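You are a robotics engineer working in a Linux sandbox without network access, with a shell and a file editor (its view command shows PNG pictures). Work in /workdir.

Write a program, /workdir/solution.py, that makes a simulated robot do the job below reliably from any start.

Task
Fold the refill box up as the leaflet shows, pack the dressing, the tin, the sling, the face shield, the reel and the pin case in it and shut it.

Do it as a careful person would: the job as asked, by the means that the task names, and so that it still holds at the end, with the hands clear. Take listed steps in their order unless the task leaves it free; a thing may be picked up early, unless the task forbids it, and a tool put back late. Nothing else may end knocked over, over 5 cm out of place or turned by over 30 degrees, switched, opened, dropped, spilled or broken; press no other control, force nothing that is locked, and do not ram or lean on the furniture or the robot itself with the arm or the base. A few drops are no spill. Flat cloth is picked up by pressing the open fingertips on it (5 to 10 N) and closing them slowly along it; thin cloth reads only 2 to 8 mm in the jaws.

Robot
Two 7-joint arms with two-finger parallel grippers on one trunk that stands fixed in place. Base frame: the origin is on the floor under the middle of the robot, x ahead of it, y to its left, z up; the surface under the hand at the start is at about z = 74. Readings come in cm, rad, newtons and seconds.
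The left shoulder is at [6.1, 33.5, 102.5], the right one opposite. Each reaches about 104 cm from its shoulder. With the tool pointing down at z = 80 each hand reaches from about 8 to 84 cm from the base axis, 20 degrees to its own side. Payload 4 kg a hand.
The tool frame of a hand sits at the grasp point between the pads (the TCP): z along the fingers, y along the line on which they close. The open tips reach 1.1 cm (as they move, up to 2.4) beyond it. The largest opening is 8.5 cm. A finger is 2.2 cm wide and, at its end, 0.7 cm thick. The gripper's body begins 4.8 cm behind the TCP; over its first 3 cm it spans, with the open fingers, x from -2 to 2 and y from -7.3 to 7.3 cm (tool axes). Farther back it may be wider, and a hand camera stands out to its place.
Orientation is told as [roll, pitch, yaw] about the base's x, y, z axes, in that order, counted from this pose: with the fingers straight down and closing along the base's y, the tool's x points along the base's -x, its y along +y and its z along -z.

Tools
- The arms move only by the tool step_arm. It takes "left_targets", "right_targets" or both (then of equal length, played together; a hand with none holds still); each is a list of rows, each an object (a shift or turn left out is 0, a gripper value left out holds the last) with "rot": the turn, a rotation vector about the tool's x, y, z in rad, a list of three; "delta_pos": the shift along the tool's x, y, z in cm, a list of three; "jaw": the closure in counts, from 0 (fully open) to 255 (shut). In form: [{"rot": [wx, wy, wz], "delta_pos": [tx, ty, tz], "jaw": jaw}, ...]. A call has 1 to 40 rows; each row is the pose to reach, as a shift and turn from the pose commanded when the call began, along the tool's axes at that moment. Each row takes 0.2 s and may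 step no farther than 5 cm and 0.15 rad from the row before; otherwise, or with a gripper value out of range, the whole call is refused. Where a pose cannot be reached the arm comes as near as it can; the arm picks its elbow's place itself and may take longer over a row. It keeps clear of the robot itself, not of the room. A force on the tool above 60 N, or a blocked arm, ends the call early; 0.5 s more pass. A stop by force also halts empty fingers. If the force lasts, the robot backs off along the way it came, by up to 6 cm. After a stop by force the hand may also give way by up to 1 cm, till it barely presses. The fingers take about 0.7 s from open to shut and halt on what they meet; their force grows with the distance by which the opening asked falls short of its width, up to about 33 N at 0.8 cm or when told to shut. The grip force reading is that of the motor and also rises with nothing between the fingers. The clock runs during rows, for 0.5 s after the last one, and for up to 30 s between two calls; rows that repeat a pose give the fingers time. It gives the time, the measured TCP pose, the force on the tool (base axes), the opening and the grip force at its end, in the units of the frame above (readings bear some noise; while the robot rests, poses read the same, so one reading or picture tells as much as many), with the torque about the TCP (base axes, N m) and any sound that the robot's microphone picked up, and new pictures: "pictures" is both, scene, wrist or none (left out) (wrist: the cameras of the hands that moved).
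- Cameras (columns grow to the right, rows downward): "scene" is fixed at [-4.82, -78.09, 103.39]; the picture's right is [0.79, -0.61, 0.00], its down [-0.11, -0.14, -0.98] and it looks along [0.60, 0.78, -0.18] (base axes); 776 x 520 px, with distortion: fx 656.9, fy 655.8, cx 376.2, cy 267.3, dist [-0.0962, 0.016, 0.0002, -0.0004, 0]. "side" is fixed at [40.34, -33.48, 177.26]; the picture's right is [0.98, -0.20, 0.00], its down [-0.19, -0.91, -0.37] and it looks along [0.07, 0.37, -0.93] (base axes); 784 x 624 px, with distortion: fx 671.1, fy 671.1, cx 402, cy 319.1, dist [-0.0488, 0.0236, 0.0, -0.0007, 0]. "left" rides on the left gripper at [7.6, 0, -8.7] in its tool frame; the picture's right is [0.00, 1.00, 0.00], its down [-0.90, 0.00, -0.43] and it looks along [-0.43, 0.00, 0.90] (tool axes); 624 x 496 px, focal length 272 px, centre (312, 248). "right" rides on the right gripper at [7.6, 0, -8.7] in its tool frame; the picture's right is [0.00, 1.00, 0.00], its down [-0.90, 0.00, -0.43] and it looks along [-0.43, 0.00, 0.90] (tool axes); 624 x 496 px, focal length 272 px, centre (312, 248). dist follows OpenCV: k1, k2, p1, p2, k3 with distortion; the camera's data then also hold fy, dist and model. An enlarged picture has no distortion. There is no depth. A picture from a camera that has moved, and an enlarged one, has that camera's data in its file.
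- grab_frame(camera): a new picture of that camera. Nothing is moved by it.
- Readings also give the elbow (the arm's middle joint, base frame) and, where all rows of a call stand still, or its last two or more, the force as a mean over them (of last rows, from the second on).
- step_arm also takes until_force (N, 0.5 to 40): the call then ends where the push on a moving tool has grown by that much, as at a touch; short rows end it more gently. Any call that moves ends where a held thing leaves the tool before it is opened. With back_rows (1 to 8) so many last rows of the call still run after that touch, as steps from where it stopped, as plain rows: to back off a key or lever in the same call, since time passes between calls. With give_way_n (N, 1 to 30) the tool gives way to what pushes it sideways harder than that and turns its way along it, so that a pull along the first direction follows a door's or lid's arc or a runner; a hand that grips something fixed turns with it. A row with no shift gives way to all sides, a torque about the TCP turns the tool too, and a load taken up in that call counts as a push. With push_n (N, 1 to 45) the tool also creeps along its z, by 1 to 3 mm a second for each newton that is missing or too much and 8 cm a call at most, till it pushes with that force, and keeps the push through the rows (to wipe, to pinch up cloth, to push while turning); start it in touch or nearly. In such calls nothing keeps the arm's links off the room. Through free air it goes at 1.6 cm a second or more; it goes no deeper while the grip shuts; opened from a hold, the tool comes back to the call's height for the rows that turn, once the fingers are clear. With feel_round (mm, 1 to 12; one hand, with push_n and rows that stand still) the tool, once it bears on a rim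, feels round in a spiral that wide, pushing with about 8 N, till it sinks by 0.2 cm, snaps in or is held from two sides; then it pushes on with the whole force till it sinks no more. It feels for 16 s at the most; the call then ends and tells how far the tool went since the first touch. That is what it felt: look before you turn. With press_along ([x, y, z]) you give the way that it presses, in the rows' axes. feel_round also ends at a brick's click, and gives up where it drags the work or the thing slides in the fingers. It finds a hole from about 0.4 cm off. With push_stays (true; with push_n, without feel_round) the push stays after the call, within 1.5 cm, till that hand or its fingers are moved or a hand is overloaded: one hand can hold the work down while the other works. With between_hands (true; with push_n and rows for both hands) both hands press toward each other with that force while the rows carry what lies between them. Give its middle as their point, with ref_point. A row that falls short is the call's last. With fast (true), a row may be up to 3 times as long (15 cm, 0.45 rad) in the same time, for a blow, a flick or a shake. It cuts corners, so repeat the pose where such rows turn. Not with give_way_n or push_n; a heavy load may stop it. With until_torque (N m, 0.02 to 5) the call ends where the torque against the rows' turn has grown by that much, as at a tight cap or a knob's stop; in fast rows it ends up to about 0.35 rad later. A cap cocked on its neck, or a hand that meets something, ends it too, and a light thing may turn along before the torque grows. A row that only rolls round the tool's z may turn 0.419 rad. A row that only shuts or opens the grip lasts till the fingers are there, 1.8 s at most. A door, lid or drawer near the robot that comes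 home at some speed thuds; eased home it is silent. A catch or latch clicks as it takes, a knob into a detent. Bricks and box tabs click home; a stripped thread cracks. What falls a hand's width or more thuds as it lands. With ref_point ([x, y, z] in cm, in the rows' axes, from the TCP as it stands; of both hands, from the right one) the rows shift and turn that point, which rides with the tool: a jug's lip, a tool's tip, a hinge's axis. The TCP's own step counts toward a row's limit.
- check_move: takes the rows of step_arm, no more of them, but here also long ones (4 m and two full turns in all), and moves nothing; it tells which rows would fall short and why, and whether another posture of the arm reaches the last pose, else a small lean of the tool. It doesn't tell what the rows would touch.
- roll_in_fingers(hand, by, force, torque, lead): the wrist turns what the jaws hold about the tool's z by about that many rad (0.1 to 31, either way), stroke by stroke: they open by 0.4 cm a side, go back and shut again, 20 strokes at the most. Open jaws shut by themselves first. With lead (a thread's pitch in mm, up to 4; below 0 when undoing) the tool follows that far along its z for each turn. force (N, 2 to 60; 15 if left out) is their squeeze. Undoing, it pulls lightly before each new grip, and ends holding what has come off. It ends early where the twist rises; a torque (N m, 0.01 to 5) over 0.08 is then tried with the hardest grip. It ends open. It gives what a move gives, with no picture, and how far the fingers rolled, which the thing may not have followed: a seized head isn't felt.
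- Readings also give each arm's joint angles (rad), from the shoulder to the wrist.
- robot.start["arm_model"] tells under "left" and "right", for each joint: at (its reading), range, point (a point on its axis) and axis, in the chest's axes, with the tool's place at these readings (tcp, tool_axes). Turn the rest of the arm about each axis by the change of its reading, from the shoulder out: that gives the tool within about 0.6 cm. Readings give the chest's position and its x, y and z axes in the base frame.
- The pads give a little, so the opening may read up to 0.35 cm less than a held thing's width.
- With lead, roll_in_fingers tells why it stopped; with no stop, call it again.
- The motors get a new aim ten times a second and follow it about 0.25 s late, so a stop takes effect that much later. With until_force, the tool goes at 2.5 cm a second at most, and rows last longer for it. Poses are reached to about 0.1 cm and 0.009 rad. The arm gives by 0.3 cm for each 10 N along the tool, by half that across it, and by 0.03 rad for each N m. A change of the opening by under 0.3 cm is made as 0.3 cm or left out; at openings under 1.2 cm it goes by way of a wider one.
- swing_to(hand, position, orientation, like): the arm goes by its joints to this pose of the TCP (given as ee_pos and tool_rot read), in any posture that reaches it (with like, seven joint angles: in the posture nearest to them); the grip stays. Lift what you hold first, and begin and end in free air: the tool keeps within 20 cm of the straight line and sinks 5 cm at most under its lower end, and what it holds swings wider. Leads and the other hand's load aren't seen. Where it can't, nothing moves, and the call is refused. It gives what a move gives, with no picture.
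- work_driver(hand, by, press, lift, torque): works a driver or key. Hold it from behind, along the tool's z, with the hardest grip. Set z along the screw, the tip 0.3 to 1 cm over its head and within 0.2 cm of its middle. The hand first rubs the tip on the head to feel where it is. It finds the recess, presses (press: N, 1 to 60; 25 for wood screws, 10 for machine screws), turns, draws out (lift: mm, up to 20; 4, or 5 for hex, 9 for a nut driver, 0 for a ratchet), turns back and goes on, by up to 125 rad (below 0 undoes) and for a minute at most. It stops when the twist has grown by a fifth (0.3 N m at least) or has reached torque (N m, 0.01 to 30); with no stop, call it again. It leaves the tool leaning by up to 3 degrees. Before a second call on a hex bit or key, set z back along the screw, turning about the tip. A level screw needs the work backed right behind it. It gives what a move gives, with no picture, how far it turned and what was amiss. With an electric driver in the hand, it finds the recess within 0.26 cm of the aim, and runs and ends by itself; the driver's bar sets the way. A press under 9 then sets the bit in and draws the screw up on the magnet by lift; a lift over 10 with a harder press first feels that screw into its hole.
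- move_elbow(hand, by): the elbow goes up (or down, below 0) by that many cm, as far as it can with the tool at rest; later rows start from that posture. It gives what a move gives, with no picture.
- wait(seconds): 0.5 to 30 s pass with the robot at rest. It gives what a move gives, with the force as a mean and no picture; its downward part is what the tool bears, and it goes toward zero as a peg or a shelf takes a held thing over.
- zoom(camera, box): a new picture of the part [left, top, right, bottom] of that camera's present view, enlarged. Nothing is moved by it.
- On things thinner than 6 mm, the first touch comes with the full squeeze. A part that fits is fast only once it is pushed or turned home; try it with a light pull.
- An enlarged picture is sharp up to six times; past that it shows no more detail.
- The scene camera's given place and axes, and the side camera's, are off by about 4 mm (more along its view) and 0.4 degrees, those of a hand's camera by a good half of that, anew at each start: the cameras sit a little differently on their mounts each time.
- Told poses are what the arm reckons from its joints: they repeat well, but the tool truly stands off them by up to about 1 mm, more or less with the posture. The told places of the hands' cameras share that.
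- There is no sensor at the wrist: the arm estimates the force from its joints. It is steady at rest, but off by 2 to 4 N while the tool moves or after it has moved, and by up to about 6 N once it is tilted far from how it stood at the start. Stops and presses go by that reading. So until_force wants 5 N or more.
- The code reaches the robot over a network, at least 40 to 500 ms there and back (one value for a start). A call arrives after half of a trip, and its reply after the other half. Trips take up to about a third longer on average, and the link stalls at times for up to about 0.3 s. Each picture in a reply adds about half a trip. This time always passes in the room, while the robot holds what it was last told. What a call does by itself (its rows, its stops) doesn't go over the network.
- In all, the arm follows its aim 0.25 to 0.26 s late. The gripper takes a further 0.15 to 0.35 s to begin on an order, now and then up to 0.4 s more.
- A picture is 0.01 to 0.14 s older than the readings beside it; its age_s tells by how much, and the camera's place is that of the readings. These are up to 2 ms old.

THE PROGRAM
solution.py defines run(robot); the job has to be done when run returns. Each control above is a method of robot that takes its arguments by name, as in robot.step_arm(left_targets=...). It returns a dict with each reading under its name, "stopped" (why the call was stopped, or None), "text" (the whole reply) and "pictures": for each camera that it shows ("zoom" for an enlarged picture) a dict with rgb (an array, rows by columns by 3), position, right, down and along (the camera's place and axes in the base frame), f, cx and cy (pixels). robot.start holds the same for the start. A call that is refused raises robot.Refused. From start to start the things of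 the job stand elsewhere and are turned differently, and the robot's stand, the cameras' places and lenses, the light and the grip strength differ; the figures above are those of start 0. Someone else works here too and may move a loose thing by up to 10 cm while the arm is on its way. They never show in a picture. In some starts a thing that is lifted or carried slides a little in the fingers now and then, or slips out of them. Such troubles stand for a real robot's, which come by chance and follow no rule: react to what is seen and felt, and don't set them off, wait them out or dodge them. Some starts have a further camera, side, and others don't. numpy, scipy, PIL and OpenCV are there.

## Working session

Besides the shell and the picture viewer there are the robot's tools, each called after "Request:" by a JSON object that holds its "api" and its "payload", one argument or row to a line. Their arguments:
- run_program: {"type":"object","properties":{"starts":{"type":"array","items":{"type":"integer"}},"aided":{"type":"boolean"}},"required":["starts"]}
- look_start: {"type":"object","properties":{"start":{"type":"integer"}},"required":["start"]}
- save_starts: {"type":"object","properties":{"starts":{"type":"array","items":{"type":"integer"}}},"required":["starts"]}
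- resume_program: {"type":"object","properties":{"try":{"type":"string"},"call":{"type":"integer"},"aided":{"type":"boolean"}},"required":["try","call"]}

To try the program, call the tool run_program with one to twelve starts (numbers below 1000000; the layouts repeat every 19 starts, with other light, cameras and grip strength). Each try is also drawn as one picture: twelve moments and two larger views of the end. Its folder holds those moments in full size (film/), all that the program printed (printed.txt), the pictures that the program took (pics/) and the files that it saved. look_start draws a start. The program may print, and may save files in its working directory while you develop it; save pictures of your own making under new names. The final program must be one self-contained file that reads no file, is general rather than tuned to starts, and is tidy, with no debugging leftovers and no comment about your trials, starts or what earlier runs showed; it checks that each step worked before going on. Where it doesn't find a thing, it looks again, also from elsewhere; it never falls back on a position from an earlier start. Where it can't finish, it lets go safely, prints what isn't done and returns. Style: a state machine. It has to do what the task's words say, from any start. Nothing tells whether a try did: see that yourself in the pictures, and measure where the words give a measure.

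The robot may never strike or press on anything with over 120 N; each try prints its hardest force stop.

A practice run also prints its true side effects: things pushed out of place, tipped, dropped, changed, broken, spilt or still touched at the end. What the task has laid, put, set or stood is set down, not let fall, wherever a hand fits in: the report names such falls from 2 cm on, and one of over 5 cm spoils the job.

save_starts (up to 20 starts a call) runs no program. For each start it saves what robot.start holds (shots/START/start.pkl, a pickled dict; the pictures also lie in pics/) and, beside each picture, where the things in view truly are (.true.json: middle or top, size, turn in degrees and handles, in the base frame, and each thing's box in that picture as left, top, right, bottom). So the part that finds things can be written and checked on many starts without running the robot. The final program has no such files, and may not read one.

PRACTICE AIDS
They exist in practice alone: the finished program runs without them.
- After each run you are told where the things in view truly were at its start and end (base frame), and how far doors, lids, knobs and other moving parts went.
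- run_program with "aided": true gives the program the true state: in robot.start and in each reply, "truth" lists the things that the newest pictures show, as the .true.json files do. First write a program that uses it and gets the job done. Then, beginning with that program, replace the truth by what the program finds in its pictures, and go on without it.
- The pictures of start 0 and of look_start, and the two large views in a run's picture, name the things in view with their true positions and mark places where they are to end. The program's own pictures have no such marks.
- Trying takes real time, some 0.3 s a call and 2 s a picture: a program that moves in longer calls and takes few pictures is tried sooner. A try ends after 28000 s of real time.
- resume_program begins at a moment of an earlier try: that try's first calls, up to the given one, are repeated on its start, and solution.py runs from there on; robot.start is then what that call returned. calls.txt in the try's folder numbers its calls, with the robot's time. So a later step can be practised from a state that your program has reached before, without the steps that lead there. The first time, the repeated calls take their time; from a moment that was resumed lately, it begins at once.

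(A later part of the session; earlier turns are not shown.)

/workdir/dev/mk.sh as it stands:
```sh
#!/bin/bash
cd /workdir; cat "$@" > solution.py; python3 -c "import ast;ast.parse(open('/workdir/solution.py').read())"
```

View /workdir/tmp/b.png

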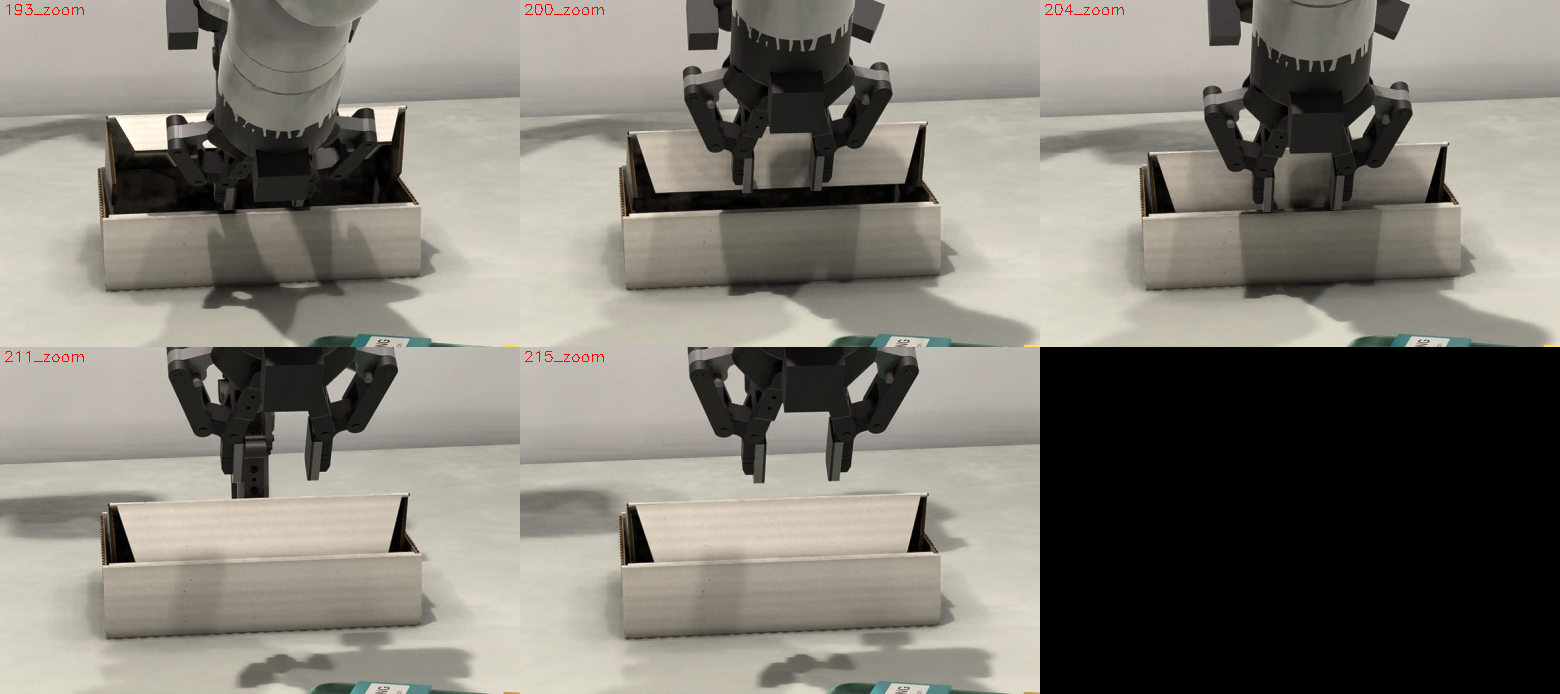

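```bash
cd /workdir && ls && ls dev dev/src && cat dev/x.sh dev/m.sh dev/l.sh && cat dev/src/a_geom.py
```

```text
dev
pics
runs
shots
solution.py
start0
tmp
dev:
base.py
dbg.py
e1.py
e10.py
e11.py
e12.py
e13.py
e14.py
e15.py
e16.py
e17.py
e18.py
e19.py
e2.py
e20.py
e21.py
e22.py
e3.py
e4.py
e5.py
e6.py
e7.py
e8.py
e9.py
fake.py
l.sh
m.sh
mk.sh
model.py
ops.py
prim.py
rect.py
sheet.py
src
x.sh

dev/src:
a_geom.py
b_hand.py
#!/bin/bash
cd /workdir; dev/mk.sh dev/src/a_geom.py dev/src/b_hand.py dev/model.py dev/dbg.py dev/ops.py "$@"
#!/bin/bash
cd /workdir; dev/l.sh 300 ${1:-3} ${2:-520} | sed 's/FW=\(89\|90\)?* //; s/IW=9[0-9]?* //; s/[LR]S=89?* //g; s/WT=8[0-9]?* //; s/[LR][BF]E=[0-9?]* //g; s/[LR]LW=95?* //g'
#!/bin/bash
cd /workdir; d=$(ls -d runs/* | tail -1); cut -c1-${1:-190} $d/log.txt | sed 's/e=\[0. 0. 0.\] //g; s/  */ /g'; ls $d/pics/*zoom.png >/dev/null 2>&1 && python3 dev/sheet.py - 'pics/*zoom.png' ${2:-3} ${3:-520}; date
import re

import cv2
import numpy as np
from scipy import ndimage, optimize
from scipy.spatial.transform import Rotation


# ---------------------------------------------------------------- geometry

def vec(*values):
    return np.array(values, float)


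EX, EY, UP = np.eye(3)
TOOL_DOWN = np.diag([-1.0, 1.0, -1.0])
HALF_TURN = np.diag([-1.0, -1.0, 1.0])
TABLE = 74.0


def unit(v):
    return np.asarray(v, float) / np.linalg.norm(v)


def sin(degrees):
    return np.sin(np.radians(degrees))


def cos(degrees):
    return np.cos(np.radians(degrees))


def heading(degrees):
    return vec(cos(degrees), sin(degrees), 0)


def turn(rotvec):
    return Rotation.from_rotvec(rotvec).as_matrix()


def rotvec(R):
    return Rotation.from_matrix(R).as_rotvec()


def yawed(degrees):
    return turn(UP * np.radians(degrees))


def wrap(angle, period=360):
    return (angle + period / 2) % period - period / 2


def tool_axes(along, across):
    z = unit(along)
    y = unit(across - z * (across @ z))
    return np.column_stack([np.cross(y, z), y, z])


def leaning(toward, degrees):
    """Direction of the fingers when the wrist leans that way from the vertical."""
    return -UP * cos(degrees) - unit(toward) * sin(degrees)


class Frame:
    """A level frame on the table."""

    def __init__(self, x, y, yaw):
        self.x, self.y, self.yaw = x, y, yaw
        self.origin, self.axes = vec(x, y, TABLE), yawed(yaw)

    def to_base(self, points):
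        return self.origin + np.asarray(points, float) @ self.axes.T

    def to_local(self, points):
        return (np.asarray(points, float) - self.origin) @ self.axes

    def place(self, poses):
        return [Pose(self.to_base(q.p), self.axes @ q.R, q.width) for q in poses]


# ---------------------------------------------------------------- gripper and arm models

OPEN = 8.5
JOINT_GIVE = vec(1.1, 1.2, 1.1, 1.0, 2.8, 2.8, 2.8) * 1e-5     # rad per N cm


def tip_reach(width):
    """How far the fingertips stand beyond the TCP at this opening."""
    return 5.7 * np.sqrt(1 - (width / 11.4 - 0.108) ** 2) - 3.28


class Pose:
    """Place and axes of the TCP, with the opening of the jaws."""

    def __init__(self, p, R, width):
        self.p, self.R, self.width = p, R, width

    def shifted(self, by):
        return Pose(self.p + by, self.R, self.width)

    def opened(self, width):
        return Pose(self.p, self.R, width)

    def flipped(self):
        return Pose(self.p, self.R @ HALF_TURN, self.width)

    def tips(self):
        return self.p + self.R[:, 2] * tip_reach(self.width)


def tips_at(point, along, across, width):
    """The pose with the middle between the fingertips at this point."""
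    R = tool_axes(along, across)
    return Pose(point - R[:, 2] * tip_reach(width), R, width)


def finger_at(point, along, side, width):
    """The pose with the inner edge of one fingertip, the one toward side, at this point."""
    return tips_at(point - tool_axes(along, side)[:, 1] * width / 2, along, side, width)


def between(a, b, step, angle):
    """Evenly spaced poses after a, up to b."""
    spin = rotvec(a.R.T @ b.R)
    count = int(max(np.linalg.norm(b.p - a.p) / step, np.linalg.norm(spin) / angle) * 0.9999) + 1
    return [Pose(a.p + (b.p - a.p) * t, a.R @ turn(spin * t), b.width) for t in np.arange(1, count + 1) / count]


class Kinematics:
    """One arm, as robot.start describes it."""

    def __init__(self, start, side):
        model = start['arm_model'][side]
        origin, chest = np.array(start['chest position']), np.array(start['chest axes']).T
        self.at = np.array(model['at'])
        self.low, self.high = np.array(model['range']).T
        self.points = np.array(model['point']) @ chest.T + origin
        self.axes = np.array([unit(chest @ a) for a in model['axis']])
        self.skews = [np.cross(np.eye(3), a) for a in self.axes]
        self.tcp = chest @ model['tcp'] + origin
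        self.R = Rotation.from_matrix(chest @ np.array(model['tool_axes']).T).as_matrix()

    def forward(self, q):
        R, t, points, axes = np.eye(3), np.zeros(3), [], []
        for axis, skew, point, angle in zip(self.axes, self.skews, self.points, q - self.at):
            points.append(R @ point + t)
            axes.append(R @ axis)
            step = np.eye(3) + np.sin(angle) * skew + (1 - np.cos(angle)) * skew @ skew
            t, R = t + R @ (point - step @ point), R @ step
        return R @ self.tcp + t, R @ self.R, np.array(points), np.array(axes)

    def solve(self, pose, q):
        """Joint angles near q that reach the pose, or None."""
        for _ in range(40):
            p, R, points, axes = self.forward(q)
            error = np.r_[(pose.p - p) / 30, rotvec(pose.R @ R.T)]
            if np.abs(error).max() < 2e-3:
                return q
            J = np.vstack([np.cross(axes, p - points).T / 30, axes.T])
            change = J.T @ np.linalg.solve(J @ J.T + 2e-3 * np.eye(6), error)
            q = np.clip(q + change * min(1, 0.4 / np.abs(change).max()), self.low + 0.06, self.high - 0.06)
        return None

    def give(self, q, force, point):
        """Shift and turn of the tool under a force that acts on it at a point."""
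        p, _, points, axes = self.forward(q)
        bend = JOINT_GIVE * (np.cross(axes, point - points) @ force)
        return bend @ np.cross(axes, p - points), bend @ axes

    def balls(self, pose, q):
        """Centres and radii of balls that cover the hand and the forearm."""
        half = pose.width / 2
        hand = [(0, 0, -z, 4.3) for z in (8.5, 12.5, 16.5, 21, 26)]
        hand += [(0, 0, -31, 5.5), (7.6, 0, -9.5, 2.6), (-4, 0, -9.5, 2.3)]
        for s in (-1, 1):
            hand += [(0, s * (half + 0.6), 0.4, 1.3), (0, s * (half + 1), -1.8, 1.6),
                     (0, s * (3.9 + half / 3), -4.6, 2.1), (5.2, s * 2.2, -16, 3.2)]
        hand = np.array(hand)
        joints = self.forward(q)[2]
        forearm = np.linspace(joints[5], joints[3], 5)[1:]
        return np.vstack([pose.p + hand[:, :3] @ pose.R.T, forearm]), np.r_[hand[:, 3], [5.0] * 4]


def gap(a, b):
    """Least distance between two sets of balls."""
    return (np.linalg.norm(a[0][:, None] - b[0], axis=2) - a[1][:, None] - b[1]).min()
```

```bash
cd /workdir && cat dev/src/b_hand.py dev/dbg.py dev/model.py
```

```text
# ---------------------------------------------------------------- moving the hands

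class Trouble(Exception):
    """A step did not come out as it should."""


class Hand:
    """One arm with its gripper. Keeps the commanded pose, from which rows are counted."""

    def __init__(self, robot, readings, side):
        self.robot, self.readings, self.side = robot, readings, side
        self.arm = Kinematics(readings, side)
        self.other = None
        self.pose = self.measured(OPEN)

    def measured(self, width=None):
        R = Rotation.from_euler('xyz', self.readings[self.side + '_tool_rot']).as_matrix() @ TOOL_DOWN
        return Pose(np.array(self.readings[self.side + '_ee_pos']), R, self.pose.width if width is None else width)

    @property
    def joints(self):
        return np.array(self.readings[self.side + '_joint angles'])

    @property
    def opening(self):
        return self.readings[self.side + '_grip_width']

    @property
    def force(self):
        return np.array(self.readings[self.side + '_wrist_force'])

    def row(self, pose):
        return {'delta_pos': (self.pose.R.T @ (pose.p - self.pose.p)).tolist(),
                'rot': rotvec(self.pose.R.T @ pose.R).tolist(),
                'jaw': jaw_counts(pose.width)}

    def follow(self, poses, step=4.9, angle=0.148, carrying=False, **options):
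        """Pass through the poses, each with its fingers the way round that lies nearest."""
        while True:
            path = [self.pose]
            for pose in poses:
                pose = pose if pose.R[:, 1] @ path[-1].R[:, 1] > 0 else pose.flipped()
                path += between(path[-1], pose, step, angle)
            part, poses = path[1:41], path[41:]
            reply = self.robot.step_arm(**{self.side + '_targets': [self.row(q) for q in part]}, **options)
            self.readings.update(reply)
            self.pose, stopped = part[-1], reply['stopped']
            here = self.measured()
            slack = 1.5 + 0.15 * np.linalg.norm(self.force)
            astray = max(np.linalg.norm(here.p - self.pose.p), 15 * np.linalg.norm(rotvec(here.R.T @ self.pose.R))) > slack
            if stopped and 'left the tool' in stopped and not carrying:
                row = re.search(r'row (\d+)', stopped)
                self.pose, poses = here, part[int(row[1]) - 1 if row else -1:] + poses
            elif stopped or 'push_n' in options:
                self.pose = here if astray or 'until_force' not in options else Pose(here.p, self.pose.R, here.width)
                if stopped and 'until_force' not in options:
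                    raise Trouble(f'the {self.side} hand was stopped: {stopped}')
                return reply
            elif astray:
                self.pose = here
                raise Trouble(f'the {self.side} hand fell short')
            if not poses:
                return reply

    def shift(self, by, **options):
        return self.follow([self.pose.shifted(by)], **options)

    def feel(self, by, force=5):
        """Shift until something is touched; tells whether it was."""
        return bool(self.shift(by, until_force=force)['stopped'])

    def against(self, pose, force, point):
        """The pose to command so that the tool keeps this one while a force acts on it at a point."""
        shift, spin = self.arm.give(self.joints, force, point)
        return Pose(pose.p - shift, turn(-spin) @ pose.R, pose.width)

    def room(self, poses):
        """Least distance from the other arm along the poses; None where they are out of reach."""
        other = self.other.arm.balls(self.other.pose, self.other.joints)
        q, least = self.joints, np.inf
        for pose in poses:
            q = self.arm.solve(pose, q)
            if q is None:
                return None
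            least = min(least, gap(self.arm.balls(pose, q), other))
        return least

    def flight(self, goal, height, long_way, detour):
        """Poses that rise to the height, cross over while turning and come down at the goal."""
        a, level = self.pose, max(TABLE + height, min(self.pose.p[2], goal.p[2]))
        start, end = (vec(q.p[0], q.p[1], max(q.p[2], level)) for q in (a, goal))
        axis = np.cross(a.R[:, 2], goal.R[:, 2])
        tilt = axis / max(np.linalg.norm(axis), 1e-9) * np.arccos(np.clip(a.R[:, 2] @ goal.R[:, 2], -1, 1))
        roll = rotvec((turn(tilt) @ a.R).T @ goal.R)[2]
        roll -= 2 * np.pi * np.sign(roll) * long_way
        length = np.linalg.norm(end - start) + 2 * np.linalg.norm(detour)
        count = int(max(length / 4.8, np.hypot(roll, np.linalg.norm(tilt)) / 0.145)) + 1
        crossing = [Pose(start + (end - start) * t + detour * np.sin(np.pi * t),
                         turn(tilt * t) @ a.R @ turn(UP * roll * t), goal.width)
                    for t in np.arange(1, count + 1) / count]
        return [Pose(start, a.R, a.width)] + crossing + [goal]

    def travel(self, work, height=12, either_way=True, **options):
        """Go through free air to the first of these poses, turned so that all of them can be reached."""
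        aside = EY if self.side == 'left' else -EY
        best = None
        for detour in (0 * UP, 10 * aside, 20 * aside + 5 * UP):
            for poses in (work, [q.flipped() for q in work])[:1 + either_way]:
                for long_way in (False, True):
                    path = self.flight(poses[0], height, long_way, detour)
                    room = self.room(path[1:-1:2] + poses)
                    if room is not None:
                        merit = 25 * min(room, 2.5) - len(path)
                        if best is None or merit > best[0]:
                            best = merit, room, path
            if best and best[1] > 1.5:
                break
        if best is None or best[1] < -0.5:
            raise Trouble(f'no free way for the {self.side} hand')
        self.planned = best[1]
        return self.follow(best[2], **options)


def jaw_counts(width):
    return int(round(np.clip(255 * (1 - width / OPEN), 0, 255)))


# ---- development only
np.set_printoptions(precision=2, suppress=True, linewidth=200)
_log = open('log.txt', 'w')
def log(*a): print(*a, file=_log, flush=True)
class Spy:
    def __init__(s, robot):
        s.r = robot; s.start = robot.start; s.Refused = robot.Refused; s.n = 0; s.truth = robot.start.get('truth'); s.last = dict(robot.start); s.known = {}; s.note()
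        if 'arm_model' not in s.start: s.start = {**s.start, **MODEL}
    def note(s):
        for x in s.truth or []: s.known[x['name'].replace('refill box ', '')] = dict(x, n=s.n)
    def __getattr__(s, name):
        def f(**kw):
            r = getattr(s.r, name)(**kw); s.n += 1; s.last.update(r)
            if r.get('truth'): s.truth = r['truth']; s.note()
            ex = [l for l in r['text'].split('\n') if not l.startswith(('time', 'left_', 'right_', 'chest', 'left joints', 'right joints')) and 'times; it has' not in l and 'force on the tool changed' not in l and l.strip() and name not in ('zoom', 'grab_frame')]
            if ex: log('      (%d %s)' % (s.n, name), ' / '.join(ex)[:300])
            return r
        return f
    def frame(s):
        b = s.known['refill box']; ax = [v for k, v in s.known.items() if k in ('front wall', 'back wall') and v['n'] == b['n']]
        return Frame(b['centre'][0], b['centre'][1], b['yaw'])
    def angles(s):
        ab = lambda k: ''.join(w[0] for w in k.split()).upper()
        t = ' '.join(f"{ab(k)}={v['now']:.0f}" + ('' if v['n'] >= s.known['refill box']['n'] else '?') for k, v in sorted(s.known.items()) if 'now' in v and abs(v['now']) > .5)
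        b = s.known.get('refill box')
        return t + (f" box={b['centre']},{b['yaw']:.0f},{b['tilt']}" if b else '')
    def show(s, tag, *hands):
        log(f"[{s.n}] {tag} t={s.last['time']:.0f}", *(f"|{h.side[0]} e={h.measured().p - h.pose.p} F={h.force} w={h.opening:.2f}" for h in hands), s.angles() if s.truth else '')
    def snap(s, P, half=65, cam='scene'):
        if not hasattr(s, '_c') or not isinstance(s.__dict__.get('_c'), dict): s._c = {}
        if cam not in s._c: s._c[cam] = (s.r.start.get('pictures') or {}).get(cam) or s.grab_frame(camera=cam)['pictures'][cam]
        c = s._c[cam]; d = P - np.array(c['position']); z = d @ c['along']; u = c['f'] * (d @ c['right']) / z + c['cx']; v = c['f'] * (d @ c['down']) / z + c['cy']
        H, Wd = c['rgb'].shape[:2]; hv = half * H / Wd; u = np.clip(u, half, Wd - half); v = np.clip(v, hv, H - hv)
        s.zoom(camera=cam, box=[int(u - half), int(v - hv), int(u + half), int(v + hv)])
def hands(robot):
    rd = dict(robot.start); L, R = Hand(robot, rd, 'left'), Hand(robot, rd, 'right'); L.other, R.other = R, L
    for h in (L, R): h.pose.width = OPEN if h.opening > 8.3 else 0 if h.opening < .5 else h.opening
    return L, R
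MODEL = {'arm_model': {'left': {'at': [0.13055, 0.60511, -0.53477, 1.30114, 0.30421, 1.31633, 2.47802], 'range': [[-3.05433, 3.05433], [-2.19911, 2.19911], [-3.05433, 3.05433], [0.03491, 2.53073], [-3.05433, 3.05433], [-2.04204, 2.04204], [-3.05433, 3.05433]], 'point': [[6.0, 33.0, -12.84], [6.07, 33.53, 0.0], [18.02, 32.61, 17.3], [29.55, 30.54, 34.79], [45.1, 17.62, 29.71], [53.17, 11.29, 27.04], [53.15, 11.29, 10.29]], 'axis': [[0.0, 0.0, -1.0], [0.1302, 0.9915, 0.0], [0.5639, -0.0741, 0.8225], [0.5277, 0.7985, -0.2899], [0.7625, -0.5956, -0.2525], [0.6155, 0.7881, -0.0001], [-0.0007, 0.0004, -1.0]], 'slides': [False, False, False, False, False, False, False], 'tcp': [53.14, 11.29, -3.91], 'tool_axes': [[-1.0, -0.0004, 0.0007], [-0.0004, 1.0, 0.0004], [-0.0007, 0.0004, -1.0]]}, 'right': {'at': [0.49026, 0.45588, 0.91543, 1.62281, -0.37682, 1.25, -2.6447], 'range': [[-3.05433, 3.05433], [-2.19911, 2.19911], [-3.05433, 3.05433], [0.03491, 2.53073], [-3.05433, 3.05433], [-2.04204, 2.04204], [-3.05433, 3.05433]], 'point': [[6.0, -33.0, -12.84], [6.25, -33.47, 0.0], [14.72, -29.68, 18.89], [23.11, -24.76, 37.56], [40.73, -33.62, 30.78], [49.58, -38.39, 27.44], [49.6, -38.38, 10.7]], 'axis': [[0.0, 0.0, 1.0], [-0.4709, 0.8822, 0.0], [-0.3883, -0.2073, -0.8979], [0.341, 0.8729, -0.349], [-0.8347, 0.4519, 0.3147], [0.4762, 0.8794, 0.0004], [-0.0007, 0.0, 1.0]], 'slides': [False, False, False, False, False, False, False], 'tcp': [49.61, -38.38, -3.51], 'tool_axes': [[-1.0, -0.0007, -0.0007], [-0.0007, 1.0, 0.0], [0.0007, 0.0, -1.0]]}}, 'chest position': [-0.01, 0.0, 102.48], 'chest axes': [[1.0, 0.0, 0.0], [0.0, 1.0, 0.0], [0.0, 0.0, 1.0]]}
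```

```bash
cd /workdir && cat dev/ops.py
```

```text
def bear(S, h, force, zero, against=0 * UP, point=None):
    h.rest = h.pose; point = h.pose.tips() if point is None else point
    want = force * UP + against
    way = -unit(h.arm.give(h.joints, force * UP, point)[0] * vec(.38, .38, 1) + h.arm.give(h.joints, against, point)[0] * .5)
    h.follow([h.pose] * 6, push_n=float(-want @ way), push_stays=True, press_along=(h.pose.R.T @ way).tolist())
    S.show('   bear %s' % way, h); h.zero = zero; h.point = point

def hold(S, h, box, x, y, toward, lean, width=OPEN, force=36, z=0, against=0 * UP):
    toward = unit(toward); across = np.cross(UP, toward)
    P = box.place([tips_at(vec(x, y, z + 1.5 + 1.1 * sin(lean)), leaning(toward, lean), across, width)])[0]
    if P.R[2, 0] < 0: P = P.flipped()
    h.travel([P], either_way=False); S.show('hold: room=%.1f q=%s' % (h.planned, h.joints), h)
    zero = h.force
    h.feel(-3 * UP, 6); S.show('  touch %s' % box.to_local(h.measured().tips()), h)
    bear(S, h, force, zero, against)

def release(h, up=3):
    if getattr(h, 'rest', None):
        log('   release', h.force, h.measured().p - h.rest.p)
        here = h.measured(); h.pose = Pose(h.against(here, h.force - h.zero, h.point).p, h.rest.R, here.width)
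        try: h.follow([Pose(here.p, h.rest.R, here.width), Pose(here.p + up * UP, h.rest.R, here.width)])
        except Trouble as e: log(e)
        log('   released', h.measured().p - h.pose.p); h.rest = None; h.pose = h.measured(); return
    try: h.follow([h.pose.shifted(up * UP)])
    except Trouble as e: log(e)
    h.pose = h.measured()

def park(h, box):
    s = 1 if h.side == 'left' else -1
    p = h.pose.p; h.follow([Pose(vec(p[0], p[1], max(p[2], TABLE + 13)), h.pose.R, h.pose.width), Pose(vec(np.clip(p[0], 40, 55), box.y + s * 24, TABLE + 16), h.pose.R, h.pose.width)])

def lift(S, h, box, hinge, out, L, want, first=40, extra=(), back=True):
    z = leaning(out, 4)
    def at(x, zz, w=OPEN, s=0 * UP): return box.place([finger_at(hinge + out * x + UP * zz + s, z, out, w)])[0]
    h.travel([at(L + .8, 1.2), at(L * cos(first), L * sin(first))] + [f(at) for f in extra]); S.show('lift: room=%.1f q=%s' % (h.planned, h.joints), h)
    p0 = h.pose
    h.feel(-2.2 * UP); z0 = 1.2 + (h.pose.p - p0.p)[2] + .02
    x = L - .085 * want
    for i in range(4):
        h.follow([at(x, z0)] * 2); f = h.force @ box.axes @ out
        e = L + .8 + (box.axes.T @ (h.measured().p - p0.p)) @ out
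        S.show('  z0=%.2f pre=%.2f e=%.2f f=%.1f' % (z0, L - x, e - L, f), h)
        if f > want - 1.5: break
        x -= min(.7, (want - f) * .12)
    d = e - L
    h.follow([at(x - L + L * cos(a), z0 + L * sin(a) - a / 200) for a in np.linspace(0, first, int(first / 11) + 2)[1:]]); S.show('  first', h)
    if back: h.follow([at(L * cos(first) + d + 1, z0 + L * sin(first)), at(e + .5, z0 + 1.2), at(e + .4, z0 + .1)])
    return at, d, z0

def crease(S, h, box, hinge, out, L, want, over=180, dwell=8, slide=0 * UP, narrow=OPEN):
    r2 = L - .9 if L < 5 else 4
    at, d, z0 = lift(S, h, box, hinge, out, L, want, extra=[lambda at: at(-r2 / 2, r2, narrow, slide * .6), lambda at: at(-r2, .4, narrow, slide)])
    arc = lambda r, a: at(r * cos(a) + d * .5, r * sin(a) + z0 + .25, narrow, slide * np.clip((a - 96) / 40, 0, 1))
    h.follow([at(L * cos(a) + d - .7, z0 + max(.1, L * sin(a) - 1.0), np.interp(a, [50, 90], [OPEN, narrow])) for a in (15, 26, 37, 48, 59, 70, 80, 90)]
             + [arc(r2, a) for a in np.linspace(112, over, 6)] + [arc(r2, over)] * dwell); S.show('  over', h)
    h.follow([arc(r2, a) for a in np.linspace(over, 70, 4)[1:]] + [arc(r2 + 3, 70)]); S.show('  back')

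def side(S, h, box, sx, y, back=True):
    L = 5.0
    at, d, z0 = lift(S, h, box, vec(sx * 10.66, y, 0), sx * EX, L, 13, extra=[lambda at: at(0, 4)])
    h.follow([at(L * cos(a) + d - .7, z0 + max(.1, L * sin(a) - 1.0)) for a in (15, 26, 37, 48, 59, 70)] + [at(d + .4, 4)] + [at(d - .3, 4)] * 3); S.show('  up', h)
    if back: h.follow([at(d + 4.6, 3.6), at(d + 4.6, 9)]); S.show('  back')

def preroll(S, h, box):
    L = 5.05
    at, d, z0 = lift(S, h, box, vec(0, -12.9, 0), -EY, L, 12, first=50, extra=[lambda at: at(-3.6, .5, 4)])
    F = lambda y, z, lean=4, w=4: box.place([finger_at(vec(0, y - d, z + z0), leaning(-EY, lean), -EY, w)])[0]
    h.follow([at(L * cos(a) + d - .7, z0 + max(.1, L * sin(a) - 1.0), np.interp(a, [37, 80], [OPEN, 4])) for a in (15, 26, 37, 48, 59, 70, 80)]
             + [F(-12.2, 4.0), F(-11, 3.6), F(-10, 2.8), F(-9.5, 1.8), F(-9.3, 1.0)] + [F(-9.3, .2)] * 10); S.show('  p3', h)
    h.follow([F(-9.5, 2), F(-11.5, 4), F(-14.5, 4.5), F(-15, 8, w=OPEN)]); S.show('  back')

def fwset(S, h, box):
    at, d, z0 = lift(S, h, box, vec(-2.5, -7.66, 0), -EY, 5.2, 12, first=68, back=False)
    h.follow([at(6.5, 4), at(7, 9)]); S.show('  set', h)

def straddle(S, h, box):
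    along = unit(-UP + EX * .27 - EY * .25)
    P = lambda z: box.place([finger_at(vec(11.3, 2.5, z), along, EX, 8)])[0]
    h.follow([P(3.6)], step=.7, angle=.06); S.show('  straddle', h)
    h.feel(-2.5 * UP, 7); S.show('  touch %s' % box.to_local(h.measured().tips()), h)
    h.press(35); S.show('  held %s' % box.to_local(h.measured().tips()), h)

def corner(box, x, y, z, theta, lean, w):
    u = vec(cos(theta), -sin(theta), 0); v = np.cross(UP, u)
    return box.place([finger_at(vec(x, y, z) - 1.1 * v, leaning(u, lean), u, w)])[0]

def diagonal(S, h, box):
    C = lambda *a: corner(box, *a)
    sn = lambda: S.snap(box.to_base(vec(-5, -6, 3)), 70)
    a = [C(-11.0, -13.3, 1.0, 60, 9, OPEN), C(-10.0, -13.3, 1.0, 60, 9, OPEN), C(-8.6, -13.3, 1.8, 60, 9, OPEN), C(-7.2, -13.3, 2.1, 60, 9, OPEN), C(-6.2, -13.3, 2.1, 60, 9, OPEN), C(-6.2, -13.3, 1.2, 60, 9, OPEN)]
    b = [C(-6.2, -7.66 - 5.3 * cos(t) + .3, 5.0 * sin(t) - 1.4, 60, np.interp(t, [30, 90], [9, 0]), OPEN) for t in np.linspace(32, 90, 7)]
    c = [C(-6.2, -7.5, 3.5, 60, 22, OPEN), C(-5, -7.5, 3.5, 90, 24, OPEN)]
    d = [C(-5, -7.5, z, 90, l, w) for z, l, w in ((3.7, 28, 4.6), (2.3, 19, 3.9), (2.0, 8, 2.5), (2.0, 0, 1.4))]
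    h.travel(a + b + c + d); S.show('diag: room=%.1f q=%s' % (h.planned, h.joints), h); sn()
    h.follow(a[1:], step=1); S.show(' a', h); sn()
    h.follow(b, step=1); S.show(' b', h); sn()
    h.follow(c[:1], angle=.07); S.show(' c1', h); sn()
    h.follow(c[1:]); S.show(' c2', h)
    for i, q in enumerate(d):
        h.follow(smooth(h.pose, q, 5) + [q]); S.show(' d%d' % i, h); sn()

def smooth(a, b, n):
    b = b if b.R[:, 1] @ a.R[:, 1] > 0 else b.flipped()
    spin = rotvec(a.R.T @ b.R)
    return [Pose(a.p + (b.p - a.p) * t, a.R @ turn(spin * t), a.width + (b.width - a.width) * t) for t in np.arange(1, n + 1) / n]

def raise_lid(S, h, box):
    at, d, z0 = lift(S, h, box, vec(0, 12.56, 0), EY, 14.45, 10, first=45, back=False)

def fork(box, bw, ld, r, lean, w=4, x=0):
    phi = bw + ld
    P = vec(x, 7.66 + 4.9 * cos(bw) + r * cos(phi) + .15 * sin(phi), .15 + 4.9 * sin(bw) + r * sin(phi) - .15 * cos(phi))
    along = leaning(EY, lean); upper = vec(0, -cos(lean), sin(lean))
    s = np.sign(upper @ vec(0, -sin(phi), cos(phi)))
    Q = box.place([tips_at(P - 1.1 * upper * s, along, EX, w)])[0]
    return Q if Q.R[2, 0] > 0 else Q.flipped()

def rim(S, h, box, lean=50, force=15):
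    Q = box.place([tips_at(vec(0, -7.3 + 1.1 * cos(lean), 6.5 + 1.1 * sin(lean)), leaning(-EY, lean), EX, 4)])[0]
    h.travel([Q]); zero = h.force
    h.feel(-3 * UP, 6); S.show('  touch %s' % box.to_local(h.measured().tips()), h); bear(S, h, force, zero)

def flap(S, h, box, over=102):
    L = 4.1
    at, d, z0 = lift(S, h, box, vec(0, 26.85, 0), EY, L, 13)
    h.follow([at(L * cos(a) + d - .7, z0 + max(.1, L * sin(a) - 1.0)) for a in (15, 26, 37, 48, 59, 70, 80)] + [at(3 * cos(over) + .15 + d * .5, 3)] * 9); S.show('  over', h)
    h.follow([at(3.2, 2.5), at(3.2, 6)]); S.show('  back')

def backwall(S, h, box):
    def G(phi, lean, w, r=19.2):
        along = leaning(-EY, lean)
        return box.place([tips_at(vec(0, 7.66 + r * cos(phi), .15 + r * sin(phi)) - 1.5 * along, along, EY, w)])[0]
    up = [G(p, max(0, (p - 20) * .68), 0) for p in (10, 20, 30, 40, 50, 60, 70, 80, 90, 97)]
    P = [G(0, 0, 7).shifted(5 * UP), G(0, 0, 7)] + up
    h.travel(P); S.show('above room=%.1f' % h.planned, h)
    h.follow([P[1]], step=2); h.follow([G(0, 0, 0)] * 6); S.show('pinch', h)
    h.follow(up + up[-1:] * 8, step=2, carrying=True); S.show(' up', h)
    h.follow([G(p, (p - 35) * .8, 0) for p in (85, 70, 55)], step=2); S.show(' down', h)
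    h.follow([G(55, 16, 5)] * 3 + [G(55, 16, 5).shifted(6 * UP)]); S.show(' off', h)

def shut(S, L, R, box):
    sn = lambda: S.snap(box.to_base(vec(0, -2, 6)), 90)
    def push(bw, ld, r, lean):
        phi = bw + ld; along = leaning(EY, lean); rear = vec(0, cos(lean), -sin(lean))
        P = vec(0, 7.66 + 4.9 * cos(bw) + min(r, 14.4) * cos(phi) + .15 * sin(phi), .15 + 4.9 * sin(bw) + min(r, 14.4) * sin(phi) - .15 * cos(phi))
        P = P + along * max(0, r - 14.4) + rear * .75 * (phi < 180 - lean)
        return box.place([finger_at(P, along, -EY, OPEN)])[0]
    cage = lambda lean, y=7.87: box.place([finger_at(vec(0, y, 3.8), leaning(EY, lean), EY, OPEN)])[0]
    def T(y, z, lean=35): return box.place([tips_at(vec(0, y - 1.1 * cos(lean), z - 1.1 * sin(lean)), leaning(-EY, lean), EX, 4)])[0]
    def edge(bw, ld, r, lean, roll=0):
        phi = bw + ld; along = leaning(EY, lean); rear = vec(0, cos(lean), -sin(lean))
        P = vec(0, 7.66 + 4.9 * cos(bw) + min(r, 14.4) * cos(phi) + .15 * sin(phi), .15 + 4.9 * sin(bw) + min(r, 14.4) * sin(phi) - .15 * cos(phi))
        return box.place([tips_at(P + along * max(0, r - 14.4) + rear * 1.1, along, EX * cos(roll) + rear * sin(roll), .6)])[0]
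    P = [edge(22, 0, 16.8, 12).shifted(box.axes @ EY * 1.5), edge(22, 2, 16.8, 12), edge(38, 4, 16.8, 12), edge(55, 7, 16.6, 12), edge(72, 10, 12.5, 16), edge(88, 13, 11.5, 20), edge(90, 25, 10, 26)]
    Q = [edge(90, 30, 9.5, 28, 45), edge(90, 35, 9, 30, 90)]
    Q += smooth(Q[-1], push(90, 40, 8.5, 33), 8)
    C = [push(90, 52, 7.8, 35), cage(35), cage(33)]
    L.travel(P + Q + C + [cage(10)], height=19); S.show('L room %.1f' % L.planned, L)
    L.follow(P[1:], step=2); S.show(' p', L)
    L.follow(Q, step=1); S.show(' rolled', L)
    L.follow(C, step=1); S.show(' caged', L); sn()
    release(R, .25); R.shift(-7 * R.pose.R[:, 2]); S.show(' R off', L)
    R.follow([T(-12, 12), T(-8.2, 11)]); S.show(' R over', R)
    for y, z in ((-7.7, 9.3), (-7.0, 8.4), (-5.7, 7.8)):
        R.follow([T(y, z)], step=.6); S.show(' tuck', L, R)
    sn()
    L.follow([cage(27.5)], angle=.04); S.show(' L71', L, R)
    R.follow([T(-5.9, 6.8)], step=.6); S.show(' tuck', L, R)
    L.follow([cage(22)], angle=.04); S.show(' L76', L, R); sn()
    R.follow([T(-9, 7.5), T(-16, 14)], step=2); S.show(' away', L)
    for lean in (15, 9, 6):
        L.follow([cage(lean)], angle=.04); S.show(' lean%d' % lean, L)
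    S.wait(seconds=6); sn()
    L.shift(box.axes @ vec(0, .5, .8), step=.3); S.show('up1', L); L.shift(vec(0, 0, 1), step=.3); S.show('up2', L); L.shift(vec(0, 0, 8), step=1); S.show('free', L); sn()
    S.wait(seconds=10); L.shift(UP); S.show('later', L)
```

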